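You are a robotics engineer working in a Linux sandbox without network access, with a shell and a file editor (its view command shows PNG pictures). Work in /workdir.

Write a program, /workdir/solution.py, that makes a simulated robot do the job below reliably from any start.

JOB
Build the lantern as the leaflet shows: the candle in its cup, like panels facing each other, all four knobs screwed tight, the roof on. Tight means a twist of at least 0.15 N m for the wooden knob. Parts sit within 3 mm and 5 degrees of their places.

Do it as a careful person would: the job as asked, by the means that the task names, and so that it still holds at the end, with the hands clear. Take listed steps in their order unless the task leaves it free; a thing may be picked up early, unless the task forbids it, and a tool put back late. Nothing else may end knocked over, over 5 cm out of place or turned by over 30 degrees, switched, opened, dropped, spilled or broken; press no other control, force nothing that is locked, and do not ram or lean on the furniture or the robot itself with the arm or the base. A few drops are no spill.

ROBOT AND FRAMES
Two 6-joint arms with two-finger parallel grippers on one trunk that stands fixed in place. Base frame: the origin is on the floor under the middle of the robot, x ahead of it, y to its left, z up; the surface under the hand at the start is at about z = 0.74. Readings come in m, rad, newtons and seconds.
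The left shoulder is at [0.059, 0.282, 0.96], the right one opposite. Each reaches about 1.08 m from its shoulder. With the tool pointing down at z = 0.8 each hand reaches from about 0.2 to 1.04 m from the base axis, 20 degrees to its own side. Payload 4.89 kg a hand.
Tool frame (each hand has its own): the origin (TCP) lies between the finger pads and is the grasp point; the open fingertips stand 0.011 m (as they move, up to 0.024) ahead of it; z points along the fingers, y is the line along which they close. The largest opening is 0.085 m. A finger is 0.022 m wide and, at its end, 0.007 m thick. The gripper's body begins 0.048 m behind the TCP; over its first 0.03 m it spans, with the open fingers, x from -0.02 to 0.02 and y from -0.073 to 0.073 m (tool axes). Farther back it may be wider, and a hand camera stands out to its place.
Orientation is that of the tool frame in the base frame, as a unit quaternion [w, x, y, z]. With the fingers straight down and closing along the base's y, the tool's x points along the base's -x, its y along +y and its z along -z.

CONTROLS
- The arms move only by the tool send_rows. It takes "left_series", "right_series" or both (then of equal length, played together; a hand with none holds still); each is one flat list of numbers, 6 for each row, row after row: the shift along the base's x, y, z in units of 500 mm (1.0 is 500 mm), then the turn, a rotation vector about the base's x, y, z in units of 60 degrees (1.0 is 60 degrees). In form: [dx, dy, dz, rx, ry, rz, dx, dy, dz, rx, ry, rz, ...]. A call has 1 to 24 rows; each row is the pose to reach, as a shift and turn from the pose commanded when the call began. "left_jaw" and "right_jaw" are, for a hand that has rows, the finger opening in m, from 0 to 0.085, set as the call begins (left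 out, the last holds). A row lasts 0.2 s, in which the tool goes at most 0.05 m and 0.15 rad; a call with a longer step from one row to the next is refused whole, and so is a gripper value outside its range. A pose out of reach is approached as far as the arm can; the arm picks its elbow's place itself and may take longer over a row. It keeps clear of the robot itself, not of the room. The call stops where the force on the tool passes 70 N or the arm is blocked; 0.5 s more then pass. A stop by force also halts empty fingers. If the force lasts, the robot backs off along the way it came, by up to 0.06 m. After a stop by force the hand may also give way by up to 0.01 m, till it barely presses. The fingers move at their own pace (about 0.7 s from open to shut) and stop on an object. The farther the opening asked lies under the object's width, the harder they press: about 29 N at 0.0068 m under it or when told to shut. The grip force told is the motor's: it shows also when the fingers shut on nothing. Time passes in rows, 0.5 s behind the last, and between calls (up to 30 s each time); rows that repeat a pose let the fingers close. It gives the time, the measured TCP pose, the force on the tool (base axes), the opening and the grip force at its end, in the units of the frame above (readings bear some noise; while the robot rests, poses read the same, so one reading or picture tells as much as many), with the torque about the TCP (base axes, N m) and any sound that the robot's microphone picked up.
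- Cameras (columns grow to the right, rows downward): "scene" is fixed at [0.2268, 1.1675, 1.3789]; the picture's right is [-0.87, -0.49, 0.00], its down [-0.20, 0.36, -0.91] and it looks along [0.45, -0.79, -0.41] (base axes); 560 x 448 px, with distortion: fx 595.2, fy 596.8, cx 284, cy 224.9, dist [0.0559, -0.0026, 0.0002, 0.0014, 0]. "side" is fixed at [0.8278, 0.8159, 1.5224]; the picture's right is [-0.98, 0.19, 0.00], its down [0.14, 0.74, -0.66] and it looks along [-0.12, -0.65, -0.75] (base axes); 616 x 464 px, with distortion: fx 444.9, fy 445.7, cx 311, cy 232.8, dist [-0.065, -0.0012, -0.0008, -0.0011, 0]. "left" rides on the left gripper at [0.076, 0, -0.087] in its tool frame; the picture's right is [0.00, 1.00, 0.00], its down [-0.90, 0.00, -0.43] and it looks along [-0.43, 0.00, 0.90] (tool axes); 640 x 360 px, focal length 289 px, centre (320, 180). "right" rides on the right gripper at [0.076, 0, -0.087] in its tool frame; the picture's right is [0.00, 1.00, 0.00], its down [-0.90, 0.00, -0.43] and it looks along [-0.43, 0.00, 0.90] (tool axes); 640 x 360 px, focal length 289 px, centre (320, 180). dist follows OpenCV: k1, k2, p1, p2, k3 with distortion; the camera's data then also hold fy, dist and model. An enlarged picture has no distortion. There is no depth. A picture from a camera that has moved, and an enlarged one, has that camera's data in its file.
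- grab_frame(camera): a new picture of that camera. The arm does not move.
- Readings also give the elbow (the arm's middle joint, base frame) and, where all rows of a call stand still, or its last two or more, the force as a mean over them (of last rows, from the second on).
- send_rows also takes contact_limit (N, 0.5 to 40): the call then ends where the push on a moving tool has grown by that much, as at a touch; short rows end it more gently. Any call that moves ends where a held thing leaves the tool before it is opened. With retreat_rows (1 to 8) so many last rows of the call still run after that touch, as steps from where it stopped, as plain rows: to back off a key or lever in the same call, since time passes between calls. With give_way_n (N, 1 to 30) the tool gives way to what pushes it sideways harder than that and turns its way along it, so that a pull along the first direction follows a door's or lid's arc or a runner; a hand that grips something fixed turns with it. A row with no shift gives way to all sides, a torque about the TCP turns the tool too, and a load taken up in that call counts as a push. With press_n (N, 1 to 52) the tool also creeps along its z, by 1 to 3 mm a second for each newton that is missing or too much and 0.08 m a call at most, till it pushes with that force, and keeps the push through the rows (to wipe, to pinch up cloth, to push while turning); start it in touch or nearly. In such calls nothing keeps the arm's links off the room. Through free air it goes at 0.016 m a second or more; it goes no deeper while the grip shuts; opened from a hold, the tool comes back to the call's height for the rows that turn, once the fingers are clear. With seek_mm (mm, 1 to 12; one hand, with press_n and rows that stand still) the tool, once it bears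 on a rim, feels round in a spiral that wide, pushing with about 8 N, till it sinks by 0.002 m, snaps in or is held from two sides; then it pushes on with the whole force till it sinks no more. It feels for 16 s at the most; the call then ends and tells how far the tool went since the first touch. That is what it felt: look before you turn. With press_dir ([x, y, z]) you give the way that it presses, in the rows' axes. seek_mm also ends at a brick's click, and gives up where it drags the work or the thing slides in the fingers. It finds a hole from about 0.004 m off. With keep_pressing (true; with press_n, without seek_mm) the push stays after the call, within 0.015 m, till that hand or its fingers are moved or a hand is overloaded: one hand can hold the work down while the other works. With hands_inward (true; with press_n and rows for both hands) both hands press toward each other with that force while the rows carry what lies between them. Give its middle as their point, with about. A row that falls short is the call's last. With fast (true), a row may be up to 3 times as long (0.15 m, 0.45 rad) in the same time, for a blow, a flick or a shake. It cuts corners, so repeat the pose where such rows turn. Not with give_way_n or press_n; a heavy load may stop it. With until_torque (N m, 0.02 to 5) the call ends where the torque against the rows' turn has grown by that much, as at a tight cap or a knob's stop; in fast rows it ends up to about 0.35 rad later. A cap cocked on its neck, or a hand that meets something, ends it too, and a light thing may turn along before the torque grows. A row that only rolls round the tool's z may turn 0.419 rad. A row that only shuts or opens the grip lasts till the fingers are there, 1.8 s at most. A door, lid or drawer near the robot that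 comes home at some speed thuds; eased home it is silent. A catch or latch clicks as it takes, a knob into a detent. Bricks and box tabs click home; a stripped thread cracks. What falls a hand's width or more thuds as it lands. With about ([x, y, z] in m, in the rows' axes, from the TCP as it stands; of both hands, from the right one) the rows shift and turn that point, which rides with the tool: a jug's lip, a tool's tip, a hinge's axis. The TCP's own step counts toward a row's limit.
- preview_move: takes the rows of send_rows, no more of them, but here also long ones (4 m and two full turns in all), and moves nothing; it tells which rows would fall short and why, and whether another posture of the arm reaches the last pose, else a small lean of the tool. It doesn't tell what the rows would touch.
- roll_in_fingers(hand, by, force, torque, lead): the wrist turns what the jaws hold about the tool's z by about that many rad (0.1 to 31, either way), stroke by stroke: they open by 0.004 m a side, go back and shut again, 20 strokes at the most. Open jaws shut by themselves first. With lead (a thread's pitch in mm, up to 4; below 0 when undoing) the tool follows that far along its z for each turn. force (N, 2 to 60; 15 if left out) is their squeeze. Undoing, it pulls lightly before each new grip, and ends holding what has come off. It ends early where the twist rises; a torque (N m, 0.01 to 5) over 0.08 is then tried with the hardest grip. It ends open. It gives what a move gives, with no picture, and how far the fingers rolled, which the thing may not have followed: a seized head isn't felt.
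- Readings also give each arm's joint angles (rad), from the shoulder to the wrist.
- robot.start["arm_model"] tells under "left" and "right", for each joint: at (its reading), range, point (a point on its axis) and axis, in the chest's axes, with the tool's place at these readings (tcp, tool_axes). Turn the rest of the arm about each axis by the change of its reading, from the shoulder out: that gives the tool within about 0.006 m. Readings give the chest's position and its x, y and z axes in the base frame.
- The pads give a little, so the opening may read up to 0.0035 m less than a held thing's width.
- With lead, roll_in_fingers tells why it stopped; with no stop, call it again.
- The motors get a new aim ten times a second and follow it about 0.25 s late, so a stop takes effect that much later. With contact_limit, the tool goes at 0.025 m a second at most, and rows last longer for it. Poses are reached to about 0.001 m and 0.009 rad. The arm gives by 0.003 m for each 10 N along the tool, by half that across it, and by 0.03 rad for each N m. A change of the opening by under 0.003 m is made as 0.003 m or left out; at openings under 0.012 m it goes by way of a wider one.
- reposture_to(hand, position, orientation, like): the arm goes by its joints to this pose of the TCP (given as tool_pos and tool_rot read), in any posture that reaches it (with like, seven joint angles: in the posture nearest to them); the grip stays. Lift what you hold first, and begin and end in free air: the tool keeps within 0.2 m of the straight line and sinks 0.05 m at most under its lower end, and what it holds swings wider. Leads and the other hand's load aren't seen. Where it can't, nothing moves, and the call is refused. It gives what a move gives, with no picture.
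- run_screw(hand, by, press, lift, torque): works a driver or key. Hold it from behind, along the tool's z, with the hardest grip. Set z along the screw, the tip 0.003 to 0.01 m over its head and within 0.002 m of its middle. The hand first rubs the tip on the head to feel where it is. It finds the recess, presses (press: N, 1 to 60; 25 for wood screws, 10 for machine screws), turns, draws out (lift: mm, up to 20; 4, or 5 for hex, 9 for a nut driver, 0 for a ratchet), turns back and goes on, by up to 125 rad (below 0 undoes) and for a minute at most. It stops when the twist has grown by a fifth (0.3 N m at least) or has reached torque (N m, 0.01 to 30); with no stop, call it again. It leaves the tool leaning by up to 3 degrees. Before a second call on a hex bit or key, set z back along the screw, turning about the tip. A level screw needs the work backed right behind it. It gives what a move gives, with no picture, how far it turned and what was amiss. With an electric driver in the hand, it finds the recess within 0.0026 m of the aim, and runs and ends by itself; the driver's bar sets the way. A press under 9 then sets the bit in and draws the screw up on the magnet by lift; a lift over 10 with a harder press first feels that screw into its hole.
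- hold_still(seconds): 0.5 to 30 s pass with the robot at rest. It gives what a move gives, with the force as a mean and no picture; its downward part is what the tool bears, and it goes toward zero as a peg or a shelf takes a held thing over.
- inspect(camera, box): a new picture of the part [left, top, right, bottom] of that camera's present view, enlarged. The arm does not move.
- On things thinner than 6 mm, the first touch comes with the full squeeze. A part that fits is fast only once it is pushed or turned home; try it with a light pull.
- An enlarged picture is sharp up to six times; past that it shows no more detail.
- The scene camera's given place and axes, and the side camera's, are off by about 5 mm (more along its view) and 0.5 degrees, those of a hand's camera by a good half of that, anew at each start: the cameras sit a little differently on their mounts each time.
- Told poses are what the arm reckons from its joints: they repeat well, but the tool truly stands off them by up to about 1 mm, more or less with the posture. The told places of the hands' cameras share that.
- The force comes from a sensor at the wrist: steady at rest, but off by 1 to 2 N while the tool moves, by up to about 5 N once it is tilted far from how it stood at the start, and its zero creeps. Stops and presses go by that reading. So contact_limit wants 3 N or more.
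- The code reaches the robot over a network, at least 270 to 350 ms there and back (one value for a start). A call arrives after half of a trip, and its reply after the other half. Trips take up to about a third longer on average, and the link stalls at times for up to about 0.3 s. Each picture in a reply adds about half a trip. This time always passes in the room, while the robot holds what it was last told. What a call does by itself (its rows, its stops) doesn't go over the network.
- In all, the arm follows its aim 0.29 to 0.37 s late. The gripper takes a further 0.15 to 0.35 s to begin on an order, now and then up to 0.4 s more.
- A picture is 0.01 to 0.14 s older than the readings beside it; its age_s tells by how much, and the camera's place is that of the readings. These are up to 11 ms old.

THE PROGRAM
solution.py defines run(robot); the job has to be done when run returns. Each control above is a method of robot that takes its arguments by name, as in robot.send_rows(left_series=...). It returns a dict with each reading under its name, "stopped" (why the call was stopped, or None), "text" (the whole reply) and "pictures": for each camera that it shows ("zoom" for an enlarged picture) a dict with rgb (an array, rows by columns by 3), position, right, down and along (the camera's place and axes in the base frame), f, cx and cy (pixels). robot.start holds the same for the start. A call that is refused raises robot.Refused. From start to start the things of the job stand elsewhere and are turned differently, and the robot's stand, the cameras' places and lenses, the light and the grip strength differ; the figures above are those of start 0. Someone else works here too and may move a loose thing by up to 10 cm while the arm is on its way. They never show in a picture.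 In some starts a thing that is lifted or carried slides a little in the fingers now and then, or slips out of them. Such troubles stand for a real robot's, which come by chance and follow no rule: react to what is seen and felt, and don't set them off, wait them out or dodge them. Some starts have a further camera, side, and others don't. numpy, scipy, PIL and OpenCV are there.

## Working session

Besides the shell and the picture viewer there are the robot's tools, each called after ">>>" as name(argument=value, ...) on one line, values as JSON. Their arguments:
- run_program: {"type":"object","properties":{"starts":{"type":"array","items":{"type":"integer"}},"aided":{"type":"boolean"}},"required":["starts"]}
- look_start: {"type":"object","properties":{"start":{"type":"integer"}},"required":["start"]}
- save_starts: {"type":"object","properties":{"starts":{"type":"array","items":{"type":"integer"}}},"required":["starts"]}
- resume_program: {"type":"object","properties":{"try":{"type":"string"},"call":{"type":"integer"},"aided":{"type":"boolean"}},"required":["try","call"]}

Start 0 reads:
clock: 0.0
left_tool_pos: [0.4847, 0.2831, 1.0726]
left_tool_rot: [0.001, 0.0, 1.0, 0.001]
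left_force: [0.0, 0.0, 0.0]
left_ft_torque: [0.0, 0.0, 0.0]
left_grip_width: 0.0853
left_grasp_force: 0.0
left_joint angles: [0.007, -0.145, 0.0, 1.885, 1.742, 1.573, 0.007]
left_elbow: [-0.001, 0.4131, 1.381]
right_tool_pos: [0.6405, -0.0859, 1.0034]
right_tool_rot: [-0.001, 0.0, 1.0, 0.0]
right_force: [0.0, 0.0, 0.0]
right_ft_torque: [0.0, 0.0, 0.0]
right_grip_width: 0.0853
right_grasp_force: 0.1
right_joint angles: [0.321, 0.431, 0.0, 1.398, 1.829, 1.571, 0.319]
right_elbow: [0.2271, -0.357, 1.3461]
chest position: [-0.0001, 0.0, 0.96]
chest axes: [[1.0, 0.0, 0.0], [0.0, 1.0, 0.0], [0.0, 0.0, 1.0]]
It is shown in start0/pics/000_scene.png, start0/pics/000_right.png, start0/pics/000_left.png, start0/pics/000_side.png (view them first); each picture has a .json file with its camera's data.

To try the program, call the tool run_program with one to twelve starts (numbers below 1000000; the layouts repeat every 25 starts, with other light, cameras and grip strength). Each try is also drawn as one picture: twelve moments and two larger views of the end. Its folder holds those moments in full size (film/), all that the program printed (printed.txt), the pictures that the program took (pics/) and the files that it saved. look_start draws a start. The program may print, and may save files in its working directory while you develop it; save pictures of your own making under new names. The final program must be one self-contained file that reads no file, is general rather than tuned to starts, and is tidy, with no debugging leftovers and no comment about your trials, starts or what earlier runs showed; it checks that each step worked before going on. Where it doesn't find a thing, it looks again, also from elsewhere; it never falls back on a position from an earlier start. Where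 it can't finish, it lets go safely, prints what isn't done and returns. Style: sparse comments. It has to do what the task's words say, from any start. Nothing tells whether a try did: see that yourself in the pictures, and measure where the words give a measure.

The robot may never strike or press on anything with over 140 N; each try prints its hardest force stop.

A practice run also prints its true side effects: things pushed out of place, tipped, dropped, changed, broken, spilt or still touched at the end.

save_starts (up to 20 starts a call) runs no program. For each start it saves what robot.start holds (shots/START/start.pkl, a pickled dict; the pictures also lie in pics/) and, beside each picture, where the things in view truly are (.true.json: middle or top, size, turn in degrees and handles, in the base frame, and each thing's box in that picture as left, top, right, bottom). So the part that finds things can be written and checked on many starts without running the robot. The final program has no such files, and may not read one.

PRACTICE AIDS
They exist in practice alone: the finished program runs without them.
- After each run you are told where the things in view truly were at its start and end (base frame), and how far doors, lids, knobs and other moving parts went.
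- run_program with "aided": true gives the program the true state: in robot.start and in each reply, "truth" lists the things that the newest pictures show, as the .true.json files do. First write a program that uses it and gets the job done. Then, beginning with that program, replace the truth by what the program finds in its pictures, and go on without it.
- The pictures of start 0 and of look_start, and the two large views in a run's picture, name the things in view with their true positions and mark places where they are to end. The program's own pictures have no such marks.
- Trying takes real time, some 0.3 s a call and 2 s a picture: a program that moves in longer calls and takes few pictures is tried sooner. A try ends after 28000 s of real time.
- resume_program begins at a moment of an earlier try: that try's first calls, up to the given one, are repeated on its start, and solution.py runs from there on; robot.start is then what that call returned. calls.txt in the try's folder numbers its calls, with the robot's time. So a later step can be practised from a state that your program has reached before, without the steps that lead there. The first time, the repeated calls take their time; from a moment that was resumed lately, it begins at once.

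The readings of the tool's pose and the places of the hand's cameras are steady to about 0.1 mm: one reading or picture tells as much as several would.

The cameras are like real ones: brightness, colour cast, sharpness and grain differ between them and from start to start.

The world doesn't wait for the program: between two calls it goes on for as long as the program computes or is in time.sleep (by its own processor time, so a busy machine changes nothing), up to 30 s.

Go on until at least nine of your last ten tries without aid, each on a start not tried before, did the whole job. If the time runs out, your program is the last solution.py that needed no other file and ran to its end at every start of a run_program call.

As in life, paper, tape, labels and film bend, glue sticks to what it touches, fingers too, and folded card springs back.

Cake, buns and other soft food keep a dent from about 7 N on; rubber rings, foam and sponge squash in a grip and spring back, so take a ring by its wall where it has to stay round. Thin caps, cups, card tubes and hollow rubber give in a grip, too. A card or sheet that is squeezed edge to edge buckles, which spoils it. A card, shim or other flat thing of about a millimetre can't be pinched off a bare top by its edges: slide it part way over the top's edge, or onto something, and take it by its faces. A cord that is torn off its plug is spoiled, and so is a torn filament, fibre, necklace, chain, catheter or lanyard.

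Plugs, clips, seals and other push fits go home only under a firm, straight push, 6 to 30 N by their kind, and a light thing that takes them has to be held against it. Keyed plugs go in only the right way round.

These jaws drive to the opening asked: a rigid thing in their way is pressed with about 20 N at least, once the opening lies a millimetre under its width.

```bash
cd /workdir; ls -laR . | head -50; cat start0/pics/*.json; nproc; free -g; python3 -c "import cv2, scipy, numpy; print(cv2.__version__, scipy.__version__, numpy.__version__)"; pip list 2>/dev/null
```

```text
.:
total 16
drwxr-xr-x  4 agent agent 4096 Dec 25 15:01 .
drwxr-xr-x 22 root  root  4096 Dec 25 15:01 ..
drwxr-xr-x  2 agent agent 4096 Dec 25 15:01 pics
drwxr-xr-x  3 agent agent 4096 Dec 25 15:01 start0

./pics:
total 8
drwxr-xr-x 2 agent agent 4096 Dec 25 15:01 .
drwxr-xr-x 4 agent agent 4096 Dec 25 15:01 ..

./start0:
total 12
drwxr-xr-x 3 agent agent 4096 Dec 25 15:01 .
drwxr-xr-x 4 agent agent 4096 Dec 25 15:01 ..
drwxr-xr-x 2 agent agent 4096 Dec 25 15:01 pics

./start0/pics:
total 1404
drwxr-xr-x 2 agent agent   4096 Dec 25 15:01 .
drwxr-xr-x 3 agent agent   4096 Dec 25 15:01 ..
-rw-r--r-- 1 agent agent    196 Jan  1  1970 000_left.json
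-rw-r--r-- 1 agent agent 283220 Jan  1  1970 000_left.png
-rw-r--r-- 1 agent agent    195 Jan  1  1970 000_right.json
-rw-r--r-- 1 agent agent 288374 Jan  1  1970 000_right.png
-rw-r--r-- 1 agent agent    277 Jan  1  1970 000_scene.json
-rw-r--r-- 1 agent agent 404813 Jan  1  1970 000_scene.png
-rw-r--r-- 1 agent agent    278 Jan  1  1970 000_side.json
-rw-r--r-- 1 agent agent 429337 Jan  1  1970 000_side.png
{"position": [0.4079, 0.2829, 1.1594], "right": [0.0004, 1.0, 0.0002], "down": [0.9019, -0.0004, 0.4318], "along": [0.4318, -0.0001, -0.9019], "f": 289.3, "cx": 320.0, "cy": 180.0, "age_s": 0.044}{"position": [0.5646, -0.0869, 1.091], "right": [0.0002, 1.0, -0.0008], "down": [0.9033, 0.0002, 0.4289], "along": [0.4289, -0.0009, -0.9033], "f": 289.3, "cx": 320.0, "cy": 180.0, "age_s": 0.03}{"position": [0.2268, 1.1675, 1.3789], "right": [-0.8694, -0.4942, 0.0], "down": [-0.2029, 0.3569, -0.9118], "along": [0.4506, -0.7927, -0.4106], "f": 595.2, "cx": 284.0, "cy": 224.9, "fy": 596.8, "dist": [0.0559, -0.0026, 0.0002, 0.0014, 0], "model": "radial", "age_s": 0.033}{"position": [0.8278, 0.8159, 1.5224], "right": [-0.9821, 0.1882, 0.0], "down": [0.1419, 0.7406, -0.6568], "along": [-0.1236, -0.6451, -0.7541], "f": 444.9, "cx": 311.0, "cy": 232.8, "fy": 445.7, "dist": [-0.065, -0.0012, -0.0008, -0.0011, 0], "model": "radial", "age_s": 0.041}2
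               total        used        free      shared  buff/cache   available
Mem:               3           0           3           0           0           3
Swap:              0           0           0
4.12.0 1.16.1 2.3.5
```

View /workdir/start0/pics/000_scene.png

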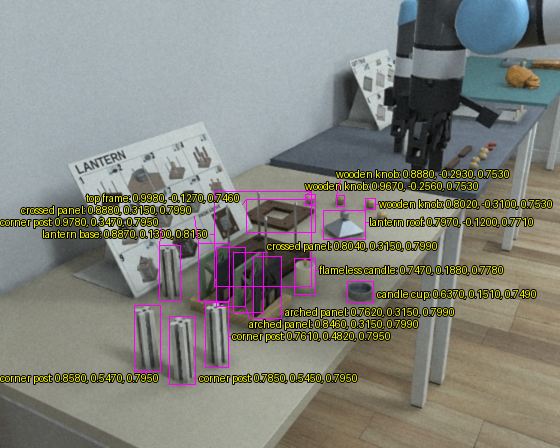

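View /workdir/start0/pics/000_side.png

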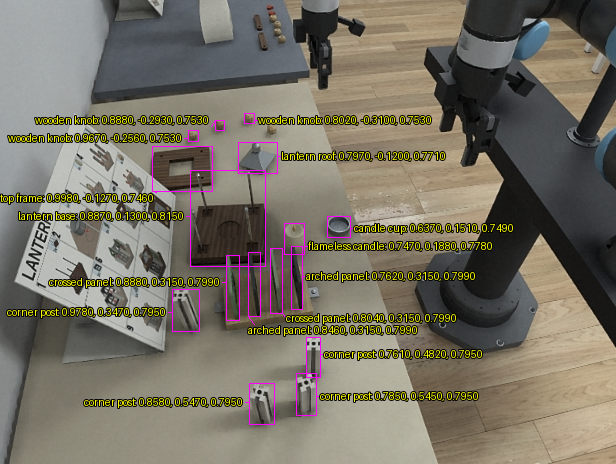

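View /workdir/start0/pics/000_left.png

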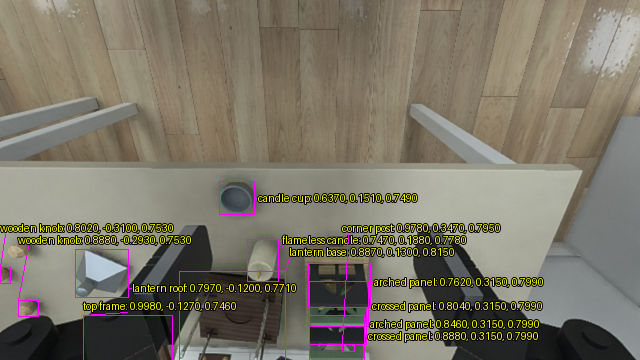

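View /workdir/start0/pics/000_right.png

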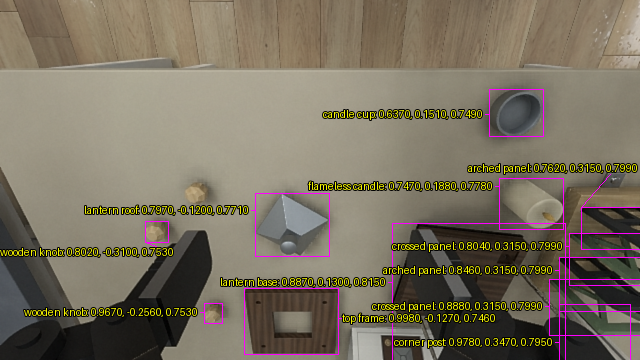

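>>> save_starts(starts=[0,1,2,3,4,5,6,7,8,9,10,11,12])

```text
shots/0: start.pkl, pics/000_scene.true.json, pics/000_right.true.json, pics/000_left.true.json, pics/000_side.true.json
shots/1: start.pkl, pics/000_scene.true.json, pics/000_right.true.json, pics/000_left.true.json, pics/000_side.true.json
shots/2: start.pkl, pics/000_scene.true.json, pics/000_right.true.json, pics/000_left.true.json, pics/000_side.true.json
shots/3: start.pkl, pics/000_scene.true.json, pics/000_right.true.json, pics/000_left.true.json, pics/000_side.true.json
shots/4: start.pkl, pics/000_scene.true.json, pics/000_right.true.json, pics/000_left.true.json, pics/000_side.true.json
shots/5: start.pkl, pics/000_scene.true.json, pics/000_right.true.json, pics/000_left.true.json, pics/000_side.true.json
shots/6: start.pkl, pics/000_scene.true.json, pics/000_right.true.json, pics/000_left.true.json, pics/000_side.true.json
shots/7: start.pkl, pics/000_scene.true.json, pics/000_right.true.json, pics/000_left.true.json, pics/000_side.true.json
shots/8: start.pkl, pics/000_scene.true.json, pics/000_right.true.json, pics/000_left.true.json, pics/000_side.true.json
shots/9: start.pkl, pics/000_scene.true.json, pics/000_right.true.json, pics/000_left.true.json, pics/000_side.true.json
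shots/10: start.pkl, pics/000_scene.true.json, pics/000_right.true.json, pics/000_left.true.json, pics/000_side.true.json
shots/11: start.pkl, pics/000_scene.true.json, pics/000_right.true.json, pics/000_left.true.json, pics/000_side.true.json
shots/12: start.pkl, pics/000_scene.true.json, pics/000_right.true.json, pics/000_left.true.json, pics/000_side.true.json
```

>>> save_starts(starts=[13,14,15,16,17,18,19,20,21,22,23,24])

```text
shots/13: start.pkl, pics/000_scene.true.json, pics/000_right.true.json, pics/000_left.true.json, pics/000_side.true.json
shots/14: start.pkl, pics/000_scene.true.json, pics/000_right.true.json, pics/000_left.true.json, pics/000_side.true.json
shots/15: start.pkl, pics/000_scene.true.json, pics/000_right.true.json, pics/000_left.true.json, pics/000_side.true.json
shots/16: start.pkl, pics/000_scene.true.json, pics/000_right.true.json, pics/000_left.true.json, pics/000_side.true.json
shots/17: start.pkl, pics/000_scene.true.json, pics/000_right.true.json, pics/000_left.true.json, pics/000_side.true.json
shots/18: start.pkl, pics/000_scene.true.json, pics/000_right.true.json, pics/000_left.true.json, pics/000_side.true.json
shots/19: start.pkl, pics/000_scene.true.json, pics/000_right.true.json, pics/000_left.true.json, pics/000_side.true.json
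shots/20: start.pkl, pics/000_scene.true.json, pics/000_right.true.json, pics/000_left.true.json, pics/000_side.true.json
shots/21: start.pkl, pics/000_scene.true.json, pics/000_right.true.json, pics/000_left.true.json, pics/000_side.true.json
shots/22: start.pkl, pics/000_scene.true.json, pics/000_right.true.json, pics/000_left.true.json, pics/000_side.true.json
shots/23: start.pkl, pics/000_scene.true.json, pics/000_right.true.json, pics/000_left.true.json, pics/000_side.true.json
shots/24: start.pkl, pics/000_scene.true.json, pics/000_right.true.json, pics/000_left.true.json, pics/000_side.true.json
```

```bash
cd /workdir; ls shots/0 shots/0/pics; cat shots/0/pics/000_side.true.json; python3 -c "
import pickle
s=pickle.load(open('shots/0/start.pkl','rb'))
for k,v in s.items():
    if k=='pictures':
        for c,p in v.items(): print(c,{a:(b.shape if a=='rgb' else b) for a,b in p.items()})
    else: print(k,v)
"
```

```text
shots/0:
pics
start.pkl

shots/0/pics:
000_left.json
000_left.png
000_left.true.json
000_right.json
000_right.png
000_right.true.json
000_scene.json
000_scene.png
000_scene.true.json
000_side.json
000_side.png
000_side.true.json
{"time_s": 0.0, "things": [{"name": "lantern base", "centre": [0.887, 0.13, 0.815], "size": [0.16, 0.16, 0.15], "yaw": -97.0, "tilt": 0, "foot_top_z": [0.74, 0.89], "box": [190, 170, 265, 266]}, {"name": "candle cup", "centre": [0.637, 0.151, 0.749], "size": [0.052, 0.052, 0.018], "yaw": 94.0, "tilt": 0, "foot_top_z": [0.74, 0.758], "box": [327, 216, 350, 237]}, {"name": "flameless candle", "centre": [0.747, 0.188, 0.778], "size": [0.042, 0.042, 0.076], "yaw": -22.0, "tilt": 0, "foot_top_z": [0.74, 0.816], "box": [284, 223, 304, 254]}, {"name": "corner post", "centre": [0.761, 0.482, 0.795], "size": [0.024, 0.024, 0.11],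 "yaw": -102.0, "tilt": 0, "foot_top_z": [0.74, 0.85], "box": [306, 337, 320, 377]}, {"name": "corner post", "centre": [0.785, 0.545, 0.795], "size": [0.024, 0.024, 0.11], "yaw": -81.0, "tilt": 0, "foot_top_z": [0.74, 0.85], "box": [296, 373, 316, 415]}, {"name": "corner post", "centre": [0.978, 0.347, 0.795], "size": [0.024, 0.024, 0.11], "yaw": -100.0, "tilt": 0, "foot_top_z": [0.74, 0.85], "box": [172, 289, 199, 331]}, {"name": "corner post", "centre": [0.858, 0.547, 0.795], "size": [0.024, 0.024, 0.11], "yaw": -116.0, "tilt": 0, "foot_top_z": [0.74, 0.85], "box": [249, 383, 274, 424]}, {"name": "arched panel", "centre": [0.762, 0.315, 0.799], "size": [0.093, 0.006, 0.105], "yaw": -90.0, "tilt": 0, "foot_top_z": [0.746, 0.851], "box": [291, 246, 302, 309]}, {"name": "crossed panel", "centre": [0.804, 0.315, 0.799], "size": [0.093, 0.006, 0.105], "yaw": -90.0, "tilt": 0, "foot_top_z": [0.746, 0.851], "box": [270, 248, 282, 313]}, {"name": "arched panel", "centre": [0.846, 0.315, 0.799], "size": [0.093, 0.006, 0.105], "yaw": -90.0, "tilt": 0, "foot_top_z": [0.746, 0.851], "box": [248, 252, 260, 316]}, {"name": "crossed panel", "centre": [0.888, 0.315, 0.799], "size": [0.093, 0.006, 0.105], "yaw": -90.0, "tilt": 0, "foot_top_z": [0.746, 0.851], "box": [226, 255, 239, 320]}, {"name": "top frame", "centre": [0.998, -0.127, 0.746], "size": [0.15, 0.15, 0.012], "yaw": 180.0, "tilt": 0, "foot_top_z": [0.74, 0.752], "box": [152, 146, 212, 191]}, {"name": "lantern roof", "centre": [0.797, -0.12, 0.771], "size": [0.076, 0.076, 0.062], "yaw": 57.0, "tilt": 0, "foot_top_z": [0.74, 0.802], "box": [238, 142, 277, 173]}, {"name": "wooden knob", "centre": [0.967, -0.256, 0.753], "size": [0.027, 0.027, 0.026], "yaw": -32.0, "tilt": 0, "foot_top_z": [0.74, 0.766], "box": [188, 130, 198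, 141]}, {"name": "wooden knob", "centre": [0.888, -0.293, 0.753], "size": [0.027, 0.027, 0.026], "yaw": 81.0, "tilt": 0, "foot_top_z": [0.74, 0.766], "box": [215, 120, 224, 130]}, {"name": "wooden knob", "centre": [0.802, -0.31, 0.753], "size": [0.027, 0.027, 0.026], "yaw": 140.0, "tilt": 0, "foot_top_z": [0.74, 0.766], "box": [244, 113, 254, 123]}]}stopped None
text clock: 0.0
left_tool_pos: [0.4847, 0.2831, 1.0726]
left_tool_rot: [0.001, 0.0, 1.0, 0.001]
left_force: [0.0, 0.0, 0.0]
left_ft_torque: [0.0, 0.0, 0.0]
left_grip_width: 0.0853
left_grasp_force: 0.0
left_joint angles: [0.007, -0.145, 0.0, 1.885, 1.742, 1.573, 0.007]
left_elbow: [-0.001, 0.4131, 1.381]
right_tool_pos: [0.6405, -0.0859, 1.0034]
right_tool_rot: [-0.001, 0.0, 1.0, 0.0]
right_force: [0.0, 0.0, 0.0]
right_ft_torque: [0.0, 0.0, 0.0]
right_grip_width: 0.0853
right_grasp_force: 0.1
right_joint angles: [0.321, 0.431, 0.0, 1.398, 1.829, 1.571, 0.319]
right_elbow: [0.2271, -0.357, 1.3461]
chest position: [-0.0001, 0.0, 0.96]
chest axes: [[1.0, 0.0, 0.0], [0.0, 1.0, 0.0], [0.0, 0.0, 1.0]]
clock 0.0
left_tool_pos [0.4847, 0.2831, 1.0726]
left_tool_rot [0.001, 0.0, 1.0, 0.001]
left_force [0.0, 0.0, 0.0]
left_ft_torque [0.0, 0.0, 0.0]
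left_grip_width 0.0853
left_grasp_force 0.0
left_joint angles [0.007, -0.145, 0.0, 1.885, 1.742, 1.573, 0.007]
left_elbow [-0.001, 0.4131, 1.381]
right_tool_pos [0.6405, -0.0859, 1.0034]
right_tool_rot [-0.001, 0.0, 1.0, 0.0]
right_force [0.0, 0.0, 0.0]
right_ft_torque [0.0, 0.0, 0.0]
right_grip_width 0.0853
right_grasp_force 0.1
right_joint angles [0.321, 0.431, 0.0, 1.398, 1.829, 1.571, 0.319]
right_elbow [0.2271, -0.357, 1.3461]
chest position [-0.0001, 0.0, 0.96]
chest axes [[1.0, 0.0, 0.0], [0.0, 1.0, 0.0], [0.0, 0.0, 1.0]]
scene {'position': array([0.2268, 1.1675, 1.3789]), 'right': array([-0.8694, -0.4942,  0.    ]), 'down': array([-0.2029,  0.3569, -0.9118]), 'along': array([ 0.4506, -0.7927, -0.4106]), 'f': 595.2, 'cx': 284.0, 'cy': 224.9, 'fy': 596.8, 'dist': array([ 0.0559, -0.0026,  0.0002,  0.0014,  0.    ]), 'model': 'radial', 'age_s': 0.033, 'rgb': (448, 560, 3)}
right {'position': array([ 0.5646, -0.0869,  1.091 ]), 'right': array([ 2.e-04,  1.e+00, -8.e-04]), 'down': array([9.033e-01, 2.000e-04, 4.289e-01]), 'along': array([ 4.289e-01, -9.000e-04, -9.033e-01]), 'f': 289.3, 'cx': 320.0, 'cy': 180.0, 'age_s': 0.03, 'rgb': (360, 640, 3)}
left {'position': array([0.4079, 0.2829, 1.1594]), 'right': array([4.e-04, 1.e+00, 2.e-04]), 'down': array([ 9.019e-01, -4.000e-04,  4.318e-01]), 'along': array([ 4.318e-01, -1.000e-04, -9.019e-01]), 'f': 289.3, 'cx': 320.0, 'cy': 180.0, 'age_s': 0.044, 'rgb': (360, 640, 3)}
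side {'position': array([0.8278, 0.8159, 1.5224]), 'right': array([-0.9821,  0.1882,  0.    ]), 'down': array([ 0.1419,  0.7406, -0.6568]), 'along': array([-0.1236, -0.6451, -0.7541]), 'f': 444.9, 'cx': 311.0, 'cy': 232.8, 'fy': 445.7, 'dist': array([-0.065 , -0.0012, -0.0008, -0.0011,  0.    ]), 'model': 'radial', 'age_s': 0.041, 'rgb': (464, 616, 3)}
arm_model {'left': {'at': [0.00716, -0.14451, 0.0, 1.88496, 1.74219, 1.57184, 0.00733], 'range': [[-2.96706, 2.96706], [-1.65806, 1.95477], [0.0, 0.0], [0.03491, 2.86234], [-1.15192, 4.76475], [-2.96706, 2.96706], [-3.05433, 3.05433]], 'point': [[0.06, 0.42, 0.0], [0.059, 0.282, 0.0], [0.059, 0.282, 0.0], [-0.0013, 0.4134, 0.4206], [0.3851, 0.4107, 0.3544], [0.3842, 0.2837, 0.3544], [0.4844, 0.2831, 0.2546]], 'axis': [[0.0, 0.0, -1.0], [0.0072, 1.0, 0.0], [0.0, 0.0, 0.0], [0.0072, 1.0, 0.0], [-0.0072, -1.0, 0.0], [1.0, -0.0072, 0.0018], [-0.0018, -0.0011, 1.0]], 'slides': [False, False, False, False, False, False, False], 'tcp': [0.4846, 0.2832, 0.1126], 'tool_axes': [[-1.0, -0.0002, -0.0018], [-0.0002, 1.0, 0.0011], [0.0018, 0.0011, -1.0]]}, 'right': {'at': [0.32062, 0.43197, 0.0, 1.39836, 1.82876, 1.57045, 0.32009], 'range': [[-2.96706, 2.96706], [-1.65806, 1.95477], [0.0, 0.0], [0.03491, 2.86234], [-1.15192, 4.76475], [-2.96706, 2.96706], [-3.05433, 3.05433]], 'point': [[0.06, -0.42, 0.0], [0.0165, -0.289, 0.0], [0.0165, -0.289, 0.0], [0.2267, -0.3573, 0.386], [0.5862, -0.2379, 0.2854], [0.5462, -0.1174, 0.2854], [0.641, -0.0859, 0.1853]], 'axis': [[0.0, 0.0, 1.0], [-0.3151, 0.9491, 0.0], [0.0, 0.0, 0.0], [-0.3151, 0.9491, 0.0], [0.3151, -0.9491, 0.0], [-0.9491, -0.3151, 0.0015], [-0.0015, -0.0002, -1.0]], 'slides': [False, False, False, False, False, False, False], 'tcp': [0.6408, -0.0859, 0.0432], 'tool_axes': [[-1.0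, -0.0005, 0.0015], [-0.0005, 1.0, -0.0002], [-0.0015, -0.0002, -1.0]]}}
```

```bash
cd /workdir; cat > lay.py <<'E'
import json,glob,pickle,numpy as np
for s in range(25):
    th={}
    for f in sorted(glob.glob(f'shots/{s}/pics/*.true.json')):
        for t in json.load(open(f))['things']:
            th[(t['name'],tuple(t['centre']))]=t
    st=pickle.load(open(f'shots/{s}/start.pkl','rb'))
    print('== start',s,list(st['pictures']),'L',st['left_tool_pos'],'R',st['right_tool_pos'],'chest',st['chest position'], st['pictures']['scene']['position'])
    names={}
    for (n,c),t in th.items(): names.setdefault(n,[]).append(t)
    for n,l in sorted(names.items()):
        print('   ',n,l[0]['size'],' '.join(f"({t['centre'][0]:.3f},{t['centre'][1]:.3f},{t['centre'][2]:.3f};{t['yaw']:.0f}{'' if t['tilt']==0 else ' T'+str(t['tilt'])})" for t in l))
E
python3 lay.py
```

```text
== start 0 ['scene', 'right', 'left', 'side'] L [0.4847, 0.2831, 1.0726] R [0.6405, -0.0859, 1.0034] chest [-0.0001, 0.0, 0.96] [0.2268 1.1675 1.3789]
    arched panel [0.093, 0.006, 0.105] (0.762,0.315,0.799;-90) (0.846,0.315,0.799;-90)
    candle cup [0.052, 0.052, 0.018] (0.637,0.151,0.749;94)
    corner post [0.024, 0.024, 0.11] (0.761,0.482,0.795;-102) (0.785,0.545,0.795;-81) (0.978,0.347,0.795;-100) (0.858,0.547,0.795;-116)
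    crossed panel [0.093, 0.006, 0.105] (0.804,0.315,0.799;-90) (0.888,0.315,0.799;-90)
    flameless candle [0.042, 0.042, 0.076] (0.747,0.188,0.778;-22)
    lantern base [0.16, 0.16, 0.15] (0.887,0.130,0.815;-97)
    lantern roof [0.076, 0.076, 0.062] (0.797,-0.120,0.771;57)
    top frame [0.15, 0.15, 0.012] (0.998,-0.127,0.746;180)
    wooden knob [0.027, 0.027, 0.026] (0.967,-0.256,0.753;-32) (0.888,-0.293,0.753;81) (0.802,-0.310,0.753;140)
== start 1 ['scene', 'right', 'left', 'side'] L [0.5321, 0.1758, 1.0755] R [0.5143, -0.2225, 1.0811] chest [-0.0002, -0.0001, 0.9599] [0.4902 1.0372 1.2925]
    arched panel [0.093, 0.006, 0.105] (0.812,0.115,0.799;-90) (0.896,0.115,0.799;-90)
    candle cup [0.052, 0.052, 0.018] (0.704,-0.111,0.749;-156)
    corner post [0.024, 0.024, 0.11] (0.847,0.253,0.795;-117) (0.747,0.197,0.795;-91) (1.016,0.235,0.795;-70) (0.850,0.300,0.795;-61)
    crossed panel [0.093, 0.006, 0.105] (0.854,0.115,0.799;-90) (0.938,0.115,0.799;-90)
    flameless candle [0.042, 0.042, 0.076] (0.823,-0.286,0.778;63)
    lantern base [0.16, 0.16, 0.15] (0.883,-0.095,0.815;-161)
    lantern roof [0.076, 0.076, 0.062] (0.846,-0.586,0.771;-152)
    top frame [0.15, 0.15, 0.012] (1.115,-0.509,0.746;7)
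    wooden knob [0.027, 0.027, 0.026] (1.052,-0.247,0.753;-13) (0.815,-0.460,0.753;-136) (0.962,-0.248,0.753;59)
== start 2 ['scene', 'right', 'left', 'side'] L [0.4981, 0.2572, 1.0414] R [0.5286, -0.1871, 1.0869] chest [0.0, 0.0, 0.9599] [ 0.1883 -0.7413  1.2325]
    arched panel [0.093, 0.006, 0.105] (0.762,0.265,0.799;-90) (0.846,0.265,0.799;-90)
    candle cup [0.052, 0.052, 0.018] (0.668,-0.286,0.749;-2)
    corner post [0.024, 0.024, 0.11] (0.910,0.353,0.795;-88) (0.689,0.455,0.795;-86) (0.818,0.424,0.795;-111) (1.010,0.481,0.795;-82)
    crossed panel [0.093, 0.006, 0.105] (0.804,0.265,0.799;-90) (0.888,0.265,0.799;-90)
    flameless candle [0.042, 0.042, 0.076] (0.718,-0.061,0.778;-159)
    lantern base [0.16, 0.16, 0.15] (0.917,0.080,0.815;168)
    lantern roof [0.076, 0.076, 0.062] (0.899,-0.363,0.771;179)
    top frame [0.15, 0.15, 0.012] (0.947,-0.188,0.746;153)
    wooden knob [0.027, 0.027, 0.026] (0.666,-0.397,0.753;-111) (0.958,-0.476,0.753;-16) (0.768,-0.256,0.753;-168)
== start 3 ['scene', 'right', 'left', 'side'] L [0.5135, 0.2241, 1.0393] R [0.658, -0.2582, 1.0539] chest [-0.0, 0.0001, 0.96] [0.1597 0.6565 1.2961]
    arched panel [0.093, 0.006, 0.105] (0.762,0.215,0.799;-90) (0.846,0.215,0.799;-90)
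    candle cup [0.052, 0.052, 0.018] (0.954,0.017,0.749;74)
    corner post [0.024, 0.024, 0.11] (0.656,0.279,0.795;-114) (0.938,0.325,0.795;-98) (1.000,0.374,0.795;-47) (0.768,0.392,0.795;-78)
    crossed panel [0.093, 0.006, 0.105] (0.804,0.215,0.799;-90) (0.888,0.215,0.799;-90)
    flameless candle [0.042, 0.042, 0.076] (0.660,-0.413,0.778;71)
    lantern base [0.16, 0.16, 0.15] (0.778,0.018,0.815;142)
    lantern roof [0.076, 0.076, 0.062] (0.868,-0.470,0.771;-41)
    top frame [0.15, 0.15, 0.012] (0.934,-0.238,0.746;-99)
    wooden knob [0.027, 0.027, 0.026] (0.794,-0.371,0.753;-178) (0.763,-0.323,0.753;-33) (0.712,-0.249,0.753;-75)
== start 4 ['scene', 'right', 'left', 'side'] L [0.6517, 0.3771, 1.0884] R [0.5734, -0.1765, 1.0259] chest [-0.0001, -0.0, 0.9601] [0.26   0.8436 1.0621]
    arched panel [0.093, 0.006, 0.105] (0.762,0.315,0.799;-90) (0.846,0.315,0.799;-90)
    candle cup [0.052, 0.052, 0.018] (0.716,-0.383,0.749;-9)
    corner post [0.024, 0.024, 0.11] (0.762,0.452,0.795;-78) (0.845,0.495,0.795;-61) (0.982,0.341,0.795;-68) (0.990,0.459,0.795;-47)
    crossed panel [0.093, 0.006, 0.105] (0.804,0.315,0.799;-90) (0.888,0.315,0.799;-90)
    flameless candle [0.042, 0.042, 0.076] (0.898,0.107,0.778;-93)
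    lantern base [0.16, 0.16, 0.15] (0.747,0.156,0.815;-72)
    lantern roof [0.076, 0.076, 0.062] (0.772,-0.270,0.771;149)
    top frame [0.15, 0.15, 0.012] (0.753,-0.067,0.746;154)
    wooden knob [0.027, 0.027, 0.026] (0.900,0.021,0.753;-97) (0.903,-0.236,0.753;-102) (0.946,-0.408,0.753;143)
== start 5 ['scene', 'right', 'left', 'side'] L [0.6476, 0.2293, 1.0104] R [0.6949, -0.2853, 1.0161] chest [0.0, 0.0001, 0.9602] [ 0.4294 -1.0329  1.1415]
    arched panel [0.093, 0.006, 0.105] (0.762,0.165,0.799;-90) (0.846,0.165,0.799;-90)
    candle cup [0.052, 0.052, 0.018] (0.665,-0.061,0.749;149)
    corner post [0.024, 0.024, 0.11] (0.654,0.222,0.795;-99) (0.906,0.413,0.795;-126) (0.954,0.234,0.795;-113) (1.024,0.377,0.795;-64)
    crossed panel [0.093, 0.006, 0.105] (0.804,0.165,0.799;-90) (0.888,0.165,0.799;-90)
    flameless candle [0.042, 0.042, 0.076] (0.747,-0.275,0.778;81)
    lantern base [0.16, 0.16, 0.15] (0.860,-0.068,0.815;1)
    lantern roof [0.076, 0.076, 0.062] (0.967,-0.545,0.771;-122)
    top frame [0.15, 0.15, 0.012] (0.908,-0.337,0.746;97)
    wooden knob [0.027, 0.027, 0.026] (0.807,-0.548,0.753;45) (0.801,-0.465,0.753;0) (0.790,-0.342,0.753;-133)
== start 6 ['scene', 'right', 'left', 'side'] L [0.6235, 0.2899, 1.0664] R [0.6686, -0.2413, 1.0046] chest [-0.0001, -0.0001, 0.96] [-0.2289 -0.8816  1.2545]
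    arched panel [0.093, 0.006, 0.105] (0.762,0.115,0.799;-90) (0.846,0.115,0.799;-90)
    candle cup [0.052, 0.052, 0.018] (0.649,-0.173,0.749;-96)
    corner post [0.024, 0.024, 0.11] (0.687,0.230,0.795;-61) (0.812,0.231,0.795;-119) (0.820,0.285,0.795;-68) (0.891,0.211,0.795;-61)
    crossed panel [0.093, 0.006, 0.105] (0.804,0.115,0.799;-90) (0.888,0.115,0.799;-90)
    flameless candle [0.042, 0.042, 0.076] (0.961,-0.314,0.778;-77)
    lantern base [0.16, 0.16, 0.15] (0.812,-0.051,0.815;-1)
    lantern roof [0.076, 0.076, 0.062] (1.090,-0.298,0.771;54)
    top frame [0.15, 0.15, 0.012] (0.806,-0.270,0.746;9)
    wooden knob [0.027, 0.027, 0.026] (0.705,-0.416,0.753;-44) (0.956,-0.473,0.753;-29) (0.673,-0.259,0.753;63)
== start 7 ['scene', 'right', 'left', 'side'] L [0.536, 0.1662, 1.0387] R [0.668, -0.3356, 1.0673] chest [0.0001, -0.0001, 0.96] [0.1159 0.9344 1.2461]
    arched panel [0.093, 0.006, 0.105] (0.762,0.115,0.799;-90) (0.846,0.115,0.799;-90)
    candle cup [0.052, 0.052, 0.018] (0.720,-0.020,0.749;-87)
    corner post [0.024, 0.024, 0.11] (0.740,0.270,0.795;-92) (0.743,0.223,0.795;-100) (0.909,0.263,0.795;-73) (0.814,0.328,0.795;-114)
    crossed panel [0.093, 0.006, 0.105] (0.804,0.115,0.799;-90) (0.888,0.115,0.799;-90)
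    flameless candle [0.042, 0.042, 0.076] (0.975,-0.241,0.778;-65)
    lantern base [0.16, 0.16, 0.15] (0.873,-0.095,0.815;-15)
    lantern roof [0.076, 0.076, 0.062] (1.121,-0.459,0.771;147)
    top frame [0.15, 0.15, 0.012] (0.844,-0.308,0.746;-79)
    wooden knob [0.027, 0.027, 0.026] (0.672,-0.179,0.753;179) (0.884,-0.443,0.753;-56) (0.649,-0.330,0.753;133)
== start 8 ['scene', 'right', 'left', 'side'] L [0.6785, 0.3112, 0.9926] R [0.5227, -0.2016, 1.0445] chest [0.0, 0.0001, 0.96] [-0.0166  0.876   1.2264]
    arched panel [0.093, 0.006, 0.105] (0.762,0.115,0.799;-90) (0.846,0.115,0.799;-90)
    candle cup [0.052, 0.052, 0.018] (0.878,-0.597,0.749;-118)
    corner post [0.024, 0.024, 0.11] (0.731,0.212,0.795;-103) (0.743,0.298,0.795;-109) (0.934,0.253,0.795;-66) (0.876,0.333,0.795;-58)
    crossed panel [0.093, 0.006, 0.105] (0.804,0.115,0.799;-90) (0.888,0.115,0.799;-90)
    flameless candle [0.042, 0.042, 0.076] (0.642,-0.360,0.778;83)
    lantern base [0.16, 0.16, 0.15] (0.779,-0.054,0.815;147)
    lantern roof [0.076, 0.076, 0.062] (0.730,-0.453,0.771;59)
    top frame [0.15, 0.15, 0.012] (0.818,-0.273,0.746;-95)
    wooden knob [0.027, 0.027, 0.026] (1.046,-0.291,0.753;0) (0.915,-0.389,0.753;30) (0.682,-0.264,0.753;1)
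== start 9 ['scene', 'right', 'left', 'side'] L [0.6055, 0.2644, 0.9922] R [0.6664, -0.3054, 1.0957] chest [-0.0002, -0.0001, 0.96] [ 0.3123 -0.8495  1.3015]
    arched panel [0.093, 0.006, 0.105] (0.762,0.215,0.799;-90) (0.846,0.215,0.799;-90)
    candle cup [0.052, 0.052, 0.018] (0.931,-0.086,0.749;158)
    corner post [0.024, 0.024, 0.11] (0.756,0.339,0.795;-71) (0.917,0.302,0.795;-90) (0.813,0.360,0.795;-122) (0.959,0.317,0.795;-76)
    crossed panel [0.093, 0.006, 0.105] (0.804,0.215,0.799;-90) (0.888,0.215,0.799;-90)
    flameless candle [0.042, 0.042, 0.076] (0.675,-0.494,0.778;-29)
    lantern base [0.16, 0.16, 0.15] (0.756,0.032,0.815;-131)
    lantern roof [0.076, 0.076, 0.062] (0.876,-0.437,0.771;119)
    top frame [0.15, 0.15, 0.012] (0.839,-0.259,0.746;-50)
    wooden knob [0.027, 0.027, 0.026] (0.966,-0.482,0.753;-89) (0.635,-0.219,0.753;-176) (1.093,-0.292,0.753;77)
== start 10 ['scene', 'right', 'left', 'side'] L [0.5378, 0.2934, 1.0247] R [0.6011, -0.282, 0.995] chest [-0.0, 0.0002, 0.9599] [0.43   0.8281 1.2196]
    arched panel [0.093, 0.006, 0.105] (0.762,0.215,0.799;-90) (0.846,0.215,0.799;-90)
    candle cup [0.052, 0.052, 0.018] (0.669,-0.356,0.749;76)
    corner post [0.024, 0.024, 0.11] (0.731,0.375,0.795;-102) (0.816,0.362,0.795;-81) (0.888,0.330,0.795;-94) (0.840,0.425,0.795;-48)
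    crossed panel [0.093, 0.006, 0.105] (0.804,0.215,0.799;-90) (0.888,0.215,0.799;-90)
    flameless candle [0.042, 0.042, 0.076] (0.773,-0.372,0.778;58)
    lantern base [0.16, 0.16, 0.15] (0.697,-0.032,0.815;178)
    lantern roof [0.076, 0.076, 0.062] (0.818,-0.498,0.771;-88)
    top frame [0.15, 0.15, 0.012] (0.911,-0.092,0.746;113)
    wooden knob [0.027, 0.027, 0.026] (0.933,-0.513,0.753;-154) (0.871,-0.412,0.753;-81) (0.730,-0.162,0.753;-53)
== start 11 ['scene', 'right', 'left', 'side'] L [0.6015, 0.2938, 1.0826] R [0.674, -0.235, 1.0164] chest [0.0, -0.0001, 0.96] [0.1131 0.9388 1.3953]
    arched panel [0.093, 0.006, 0.105] (0.762,0.215,0.799;-90) (0.846,0.215,0.799;-90)
    candle cup [0.052, 0.052, 0.018] (0.665,-0.333,0.749;140)
    corner post [0.024, 0.024, 0.11] (0.793,0.352,0.795;-74) (0.923,0.370,0.795;-66) (0.869,0.346,0.795;-115) (0.825,0.401,0.795;-69)
    crossed panel [0.093, 0.006, 0.105] (0.804,0.215,0.799;-90) (0.888,0.215,0.799;-90)
    flameless candle [0.042, 0.042, 0.076] (0.769,-0.130,0.778;-143)
    lantern base [0.16, 0.16, 0.15] (0.927,0.020,0.815;-76)
    lantern roof [0.076, 0.076, 0.062] (0.971,-0.491,0.771;120)
    top frame [0.15, 0.15, 0.012] (0.977,-0.300,0.746;-6)
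    wooden knob [0.027, 0.027, 0.026] (1.001,-0.164,0.753;79) (0.879,-0.160,0.753;-42) (0.672,-0.114,0.753;173)
== start 12 ['scene', 'right', 'left', 'side'] L [0.67, 0.3538, 1.0089] R [0.5295, -0.1847, 1.0213] chest [0.0, -0.0, 0.9601] [ 0.6378 -0.9276  1.2702]
    arched panel [0.093, 0.006, 0.105] (0.812,0.165,0.799;-90) (0.896,0.165,0.799;-90)
    candle cup [0.052, 0.052, 0.018] (1.055,-0.376,0.749;50)
    corner post [0.024, 0.024, 0.11] (0.861,0.284,0.795;-75) (0.766,0.275,0.795;-107) (0.988,0.311,0.795;-84) (0.860,0.362,0.795;-86)
    crossed panel [0.093, 0.006, 0.105] (0.854,0.165,0.799;-90) (0.938,0.165,0.799;-90)
    flameless candle [0.042, 0.042, 0.076] (0.834,-0.479,0.778;152)
    lantern base [0.16, 0.16, 0.15] (0.883,-0.054,0.815;-74)
    lantern roof [0.076, 0.076, 0.062] (0.963,-0.491,0.771;-152)
    top frame [0.15, 0.15, 0.012] (0.867,-0.253,0.746;-85)
    wooden knob [0.027, 0.027, 0.026] (0.675,-0.266,0.753;28) (0.700,-0.049,0.753;73) (0.745,-0.257,0.753;169)
== start 13 ['scene', 'right', 'left', 'side'] L [0.642, 0.273, 0.9864] R [0.5458, -0.262, 1.0123] chest [-0.0, -0.0002, 0.9599] [ 0.1321 -0.8388  1.1098]
    arched panel [0.093, 0.006, 0.105] (0.762,0.215,0.799;-90) (0.846,0.215,0.799;-90)
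    candle cup [0.052, 0.052, 0.018] (0.688,-0.236,0.749;74)
    corner post [0.024, 0.024, 0.11] (0.701,0.312,0.795;-112) (0.775,0.315,0.795;-55) (0.890,0.355,0.795;-115) (0.996,0.333,0.795;-83)
    crossed panel [0.093, 0.006, 0.105] (0.804,0.215,0.799;-90) (0.888,0.215,0.799;-90)
    flameless candle [0.042, 0.042, 0.076] (0.743,-0.145,0.778;-115)
    lantern base [0.16, 0.16, 0.15] (0.688,0.037,0.815;168)
    lantern roof [0.076, 0.076, 0.062] (0.661,-0.380,0.771;7)
    top frame [0.15, 0.15, 0.012] (0.894,0.022,0.746;21)
    wooden knob [0.027, 0.027, 0.026] (0.961,-0.369,0.753;-29) (0.912,-0.210,0.753;-69) (0.756,-0.361,0.753;13)
== start 14 ['scene', 'right', 'left', 'side'] L [0.608, 0.2855, 0.9897] R [0.5915, -0.2459, 1.0836] chest [0.0001, -0.0002, 0.9598] [ 0.5559 -0.9111  1.1385]
    arched panel [0.093, 0.006, 0.105] (0.812,0.165,0.799;-90) (0.896,0.165,0.799;-90)
    candle cup [0.052, 0.052, 0.018] (0.987,-0.021,0.749;-25)
    corner post [0.024, 0.024, 0.11] (0.782,0.271,0.795;-76) (0.935,0.412,0.795;-118) (1.034,0.316,0.795;-84) (0.837,0.341,0.795;-63)
    crossed panel [0.093, 0.006, 0.105] (0.854,0.165,0.799;-90) (0.938,0.165,0.799;-90)
    flameless candle [0.042, 0.042, 0.076] (0.671,-0.176,0.778;-165)
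    lantern base [0.16, 0.16, 0.15] (0.835,-0.017,0.815;89)
    lantern roof [0.076, 0.076, 0.062] (1.104,-0.421,0.771;-2)
    top frame [0.15, 0.15, 0.012] (0.846,-0.216,0.746;-80)
    wooden knob [0.027, 0.027, 0.026] (0.947,-0.479,0.753;-29) (0.743,-0.396,0.753;-37) (0.825,-0.449,0.753;83)
== start 15 ['scene', 'right', 'left', 'side'] L [0.6454, 0.3194, 1.0] R [0.6106, -0.328, 1.0374] chest [0.0002, 0.0, 0.9602] [0.3797 0.8808 1.1016]
    arched panel [0.093, 0.006, 0.105] (0.762,0.215,0.799;-90) (0.846,0.215,0.799;-90)
    candle cup [0.052, 0.052, 0.018] (0.716,0.102,0.749;-79)
    corner post [0.024, 0.024, 0.11] (0.684,0.272,0.795;-125) (0.911,0.471,0.795;-56) (0.929,0.335,0.795;-67) (0.856,0.362,0.795;-110)
    crossed panel [0.093, 0.006, 0.105] (0.804,0.215,0.799;-90) (0.888,0.215,0.799;-90)
    flameless candle [0.042, 0.042, 0.076] (0.720,-0.086,0.778;-178)
    lantern base [0.16, 0.16, 0.15] (0.925,0.001,0.815;175)
    lantern roof [0.076, 0.076, 0.062] (0.831,-0.493,0.771;50)
    top frame [0.15, 0.15, 0.012] (0.860,-0.189,0.746;-99)
    wooden knob [0.027, 0.027, 0.026] (0.895,-0.337,0.753;-90) (0.831,-0.324,0.753;113) (0.777,-0.357,0.753;158)
== start 16 ['scene', 'right', 'left', 'side'] L [0.6922, 0.3862, 1.0421] R [0.5855, -0.1732, 1.0779] chest [0.0001, -0.0001, 0.9601] [ 0.2124 -0.7185  1.2648]
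    arched panel [0.093, 0.006, 0.105] (0.762,0.315,0.799;-90) (0.846,0.315,0.799;-90)
    candle cup [0.052, 0.052, 0.018] (0.692,0.177,0.749;-15)
    corner post [0.024, 0.024, 0.11] (0.689,0.372,0.795;-113) (0.719,0.540,0.795;-76) (0.977,0.309,0.795;-93) (0.986,0.436,0.795;-121)
    crossed panel [0.093, 0.006, 0.105] (0.804,0.315,0.799;-90) (0.888,0.315,0.799;-90)
    flameless candle [0.042, 0.042, 0.076] (0.727,-0.041,0.778;-164)
    lantern base [0.16, 0.16, 0.15] (0.896,0.128,0.815;-149)
    lantern roof [0.076, 0.076, 0.062] (0.877,-0.423,0.771;-81)
    top frame [0.15, 0.15, 0.012] (0.682,-0.327,0.746;82)
    wooden knob [0.027, 0.027, 0.026] (0.910,-0.115,0.753;149) (0.733,0.024,0.753;-160) (0.743,-0.203,0.753;130)
== start 17 ['scene', 'right', 'left', 'side'] L [0.619, 0.3059, 1.0481] R [0.6215, -0.1919, 1.0865] chest [0.0, 0.0, 0.9602] [-0.124   0.8131  1.2631]
    arched panel [0.093, 0.006, 0.105] (0.762,0.215,0.799;-90) (0.846,0.215,0.799;-90)
    candle cup [0.052, 0.052, 0.018] (0.759,-0.127,0.749;-85)
    corner post [0.024, 0.024, 0.11] (0.688,0.272,0.795;-73) (0.722,0.369,0.795;-57) (0.895,0.364,0.795;-80) (0.955,0.317,0.795;-67)
    crossed panel [0.093, 0.006, 0.105] (0.804,0.215,0.799;-90) (0.888,0.215,0.799;-90)
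    flameless candle [0.042, 0.042, 0.076] (0.763,-0.347,0.778;105)
    lantern base [0.16, 0.16, 0.15] (0.858,0.046,0.815;111)
    lantern roof [0.076, 0.076, 0.062] (1.006,-0.391,0.771;179)
    top frame [0.15, 0.15, 0.012] (0.924,-0.234,0.746;-79)
    wooden knob [0.027, 0.027, 0.026] (0.645,0.123,0.753;-180) (0.653,-0.220,0.753;-24) (0.712,-0.198,0.753;-44)
== start 18 ['scene', 'right', 'left', 'side'] L [0.5462, 0.2624, 1.0795] R [0.5197, -0.2122, 1.0826] chest [-0.0001, -0.0001, 0.96] [0.5058 0.8897 1.1356]
    arched panel [0.093, 0.006, 0.105] (0.812,0.265,0.799;-90) (0.896,0.265,0.799;-90)
    candle cup [0.052, 0.052, 0.018] (0.737,-0.163,0.749;-174)
    corner post [0.024, 0.024, 0.11] (0.741,0.343,0.795;-111) (0.747,0.470,0.795;-81) (0.996,0.358,0.795;-117) (0.821,0.478,0.795;-90)
    crossed panel [0.093, 0.006, 0.105] (0.854,0.265,0.799;-90) (0.938,0.265,0.799;-90)
    flameless candle [0.042, 0.042, 0.076] (0.771,-0.275,0.778;102)
    lantern base [0.16, 0.16, 0.15] (0.951,0.083,0.815;110)
    lantern roof [0.076, 0.076, 0.062] (0.962,-0.348,0.771;-170)
    top frame [0.15, 0.15, 0.012] (0.920,-0.158,0.746;-86)
    wooden knob [0.027, 0.027, 0.026] (0.783,0.108,0.753;167) (0.729,-0.053,0.753;-133) (0.820,-0.477,0.753;-82)
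== start 19 ['scene', 'right', 'left', 'side'] L [0.6588, 0.3738, 1.0506] R [0.6679, -0.2764, 0.9986] chest [0.0001, -0.0, 0.96] [-0.1827 -0.8268  1.365 ]
    arched panel [0.093, 0.006, 0.105] (0.762,0.215,0.799;-90) (0.846,0.215,0.799;-90)
    candle cup [0.052, 0.052, 0.018] (0.866,-0.322,0.749;-26)
    corner post [0.024, 0.024, 0.11] (0.731,0.336,0.795;-83) (0.776,0.362,0.795;-61) (0.856,0.310,0.795;-72) (0.882,0.427,0.795;-66)
    crossed panel [0.093, 0.006, 0.105] (0.804,0.215,0.799;-90) (0.888,0.215,0.799;-90)
    flameless candle [0.042, 0.042, 0.076] (0.666,-0.264,0.778;153)
    lantern base [0.16, 0.16, 0.15] (0.742,0.049,0.815;-112)
    lantern roof [0.076, 0.076, 0.062] (1.079,-0.357,0.771;-145)
    top frame [0.15, 0.15, 0.012] (0.806,-0.165,0.746;174)
    wooden knob [0.027, 0.027, 0.026] (0.738,-0.349,0.753;-111) (0.647,-0.401,0.753;81) (0.987,-0.257,0.753;-37)
== start 20 ['scene', 'right', 'left', 'side'] L [0.6484, 0.4268, 1.0852] R [0.5756, -0.1504, 1.0536] chest [-0.0001, 0.0001, 0.9601] [ 0.1398 -0.7575  1.07  ]
    arched panel [0.093, 0.006, 0.105] (0.762,0.265,0.799;-90) (0.846,0.265,0.799;-90)
    candle cup [0.052, 0.052, 0.018] (0.965,-0.139,0.749;134)
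    corner post [0.024, 0.024, 0.11] (0.688,0.318,0.795;-70) (0.733,0.452,0.795;-73) (0.822,0.424,0.795;-123) (0.871,0.465,0.795;-85)
    crossed panel [0.093, 0.006, 0.105] (0.804,0.265,0.799;-90) (0.888,0.265,0.799;-90)
    flameless candle [0.042, 0.042, 0.076] (1.042,-0.354,0.778;-49)
    lantern base [0.16, 0.16, 0.15] (0.719,0.071,0.815;179)
    lantern roof [0.076, 0.076, 0.062] (0.857,-0.128,0.771;19)
    top frame [0.15, 0.15, 0.012] (0.921,0.099,0.746;-60)
    wooden knob [0.027, 0.027, 0.026] (0.891,-0.353,0.753;94) (0.894,-0.489,0.753;91) (0.686,-0.314,0.753;142)
== start 21 ['scene', 'right', 'left', 'side'] L [0.6159, 0.4088, 1.0231] R [0.665, -0.2258, 1.0143] chest [0.0001, -0.0, 0.9601] [ 0.0163 -0.9     1.3188]
    arched panel [0.093, 0.006, 0.105] (0.762,0.265,0.799;-90) (0.846,0.265,0.799;-90)
    candle cup [0.052, 0.052, 0.018] (0.654,-0.134,0.749;-152)
    corner post [0.024, 0.024, 0.11] (0.780,0.358,0.795;-99) (0.752,0.497,0.795;-110) (0.800,0.434,0.795;-116) (0.969,0.385,0.795;-121)
    crossed panel [0.093, 0.006, 0.105] (0.804,0.265,0.799;-90) (0.888,0.265,0.799;-90)
    flameless candle [0.042, 0.042, 0.076] (0.665,-0.287,0.778;143)
    lantern base [0.16, 0.16, 0.15] (0.897,0.071,0.815;65)
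    lantern roof [0.076, 0.076, 0.062] (0.778,-0.197,0.771;87)
    top frame [0.15, 0.15, 0.012] (0.922,-0.183,0.746;86)
    wooden knob [0.027, 0.027, 0.026] (0.728,-0.309,0.753;-8) (0.800,-0.404,0.753;73) (0.988,-0.363,0.753;30)
== start 22 ['scene', 'right', 'left', 'side'] L [0.5133, 0.2254, 1.0841] R [0.6171, -0.2737, 1.0828] chest [-0.0001, -0.0001, 0.9603] [ 0.7706 -1.2324  1.2877]
    arched panel [0.093, 0.006, 0.105] (0.812,0.165,0.799;-90) (0.896,0.165,0.799;-90)
    candle cup [0.052, 0.052, 0.018] (1.062,-0.244,0.749;-69)
    corner post [0.024, 0.024, 0.11] (0.863,0.314,0.795;-96) (0.887,0.398,0.795;-130) (0.938,0.283,0.795;-103) (0.838,0.397,0.795;-111)
    crossed panel [0.093, 0.006, 0.105] (0.854,0.165,0.799;-90) (0.938,0.165,0.799;-90)
    flameless candle [0.042, 0.042, 0.076] (0.752,-0.221,0.778;77)
    lantern base [0.16, 0.16, 0.15] (0.792,-0.018,0.815;-161)
    lantern roof [0.076, 0.076, 0.062] (1.064,-0.377,0.771;55)
    top frame [0.15, 0.15, 0.012] (0.882,-0.270,0.746;-100)
    wooden knob [0.027, 0.027, 0.026] (0.737,-0.335,0.753;177) (0.716,-0.283,0.753;105) (0.687,-0.175,0.753;143)
== start 23 ['scene', 'right', 'left', 'side'] L [0.504, 0.2454, 1.0857] R [0.6376, -0.3055, 1.0404] chest [0.0001, -0.0001, 0.9601] [0.5451 0.8401 1.2894]
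    arched panel [0.093, 0.006, 0.105] (0.762,0.215,0.799;-90) (0.846,0.215,0.799;-90)
    candle cup [0.052, 0.052, 0.018] (0.695,-0.046,0.749;-98)
    corner post [0.024, 0.024, 0.11] (0.685,0.209,0.795;-88) (0.812,0.411,0.795;-99) (0.779,0.346,0.795;-78) (0.913,0.408,0.795;-74)
    crossed panel [0.093, 0.006, 0.105] (0.804,0.215,0.799;-90) (0.888,0.215,0.799;-90)
    flameless candle [0.042, 0.042, 0.076] (0.770,-0.231,0.778;-106)
    lantern base [0.16, 0.16, 0.15] (0.849,0.013,0.815;-178)
    lantern roof [0.076, 0.076, 0.062] (1.051,-0.446,0.771;52)
    top frame [0.15, 0.15, 0.012] (0.945,-0.188,0.746;-114)
    wooden knob [0.027, 0.027, 0.026] (0.691,-0.466,0.753;-150) (0.689,-0.349,0.753;-12) (0.930,-0.362,0.753;-71)
== start 24 ['scene', 'right', 'left', 'side'] L [0.6624, 0.2602, 1.0569] R [0.5462, -0.3447, 1.0559] chest [-0.0001, 0.0001, 0.96] [-0.0144  0.8365  1.3028]
    arched panel [0.093, 0.006, 0.105] (0.762,0.115,0.799;-90) (0.846,0.115,0.799;-90)
    candle cup [0.052, 0.052, 0.018] (0.660,-0.351,0.749;-83)
    corner post [0.024, 0.024, 0.11] (0.668,0.168,0.795;-76) (0.782,0.290,0.795;-108) (0.881,0.263,0.795;-116) (0.916,0.206,0.795;-74)
    crossed panel [0.093, 0.006, 0.105] (0.804,0.115,0.799;-90) (0.888,0.115,0.799;-90)
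    flameless candle [0.042, 0.042, 0.076] (0.759,-0.100,0.778;88)
    lantern base [0.16, 0.16, 0.15] (0.928,-0.083,0.815;-103)
    lantern roof [0.076, 0.076, 0.062] (0.754,-0.544,0.771;37)
    top frame [0.15, 0.15, 0.012] (0.806,-0.338,0.746;-102)
    wooden knob [0.027, 0.027, 0.026] (1.116,-0.501,0.753;-174) (0.947,-0.329,0.753;169) (0.964,-0.255,0.753;168)
```

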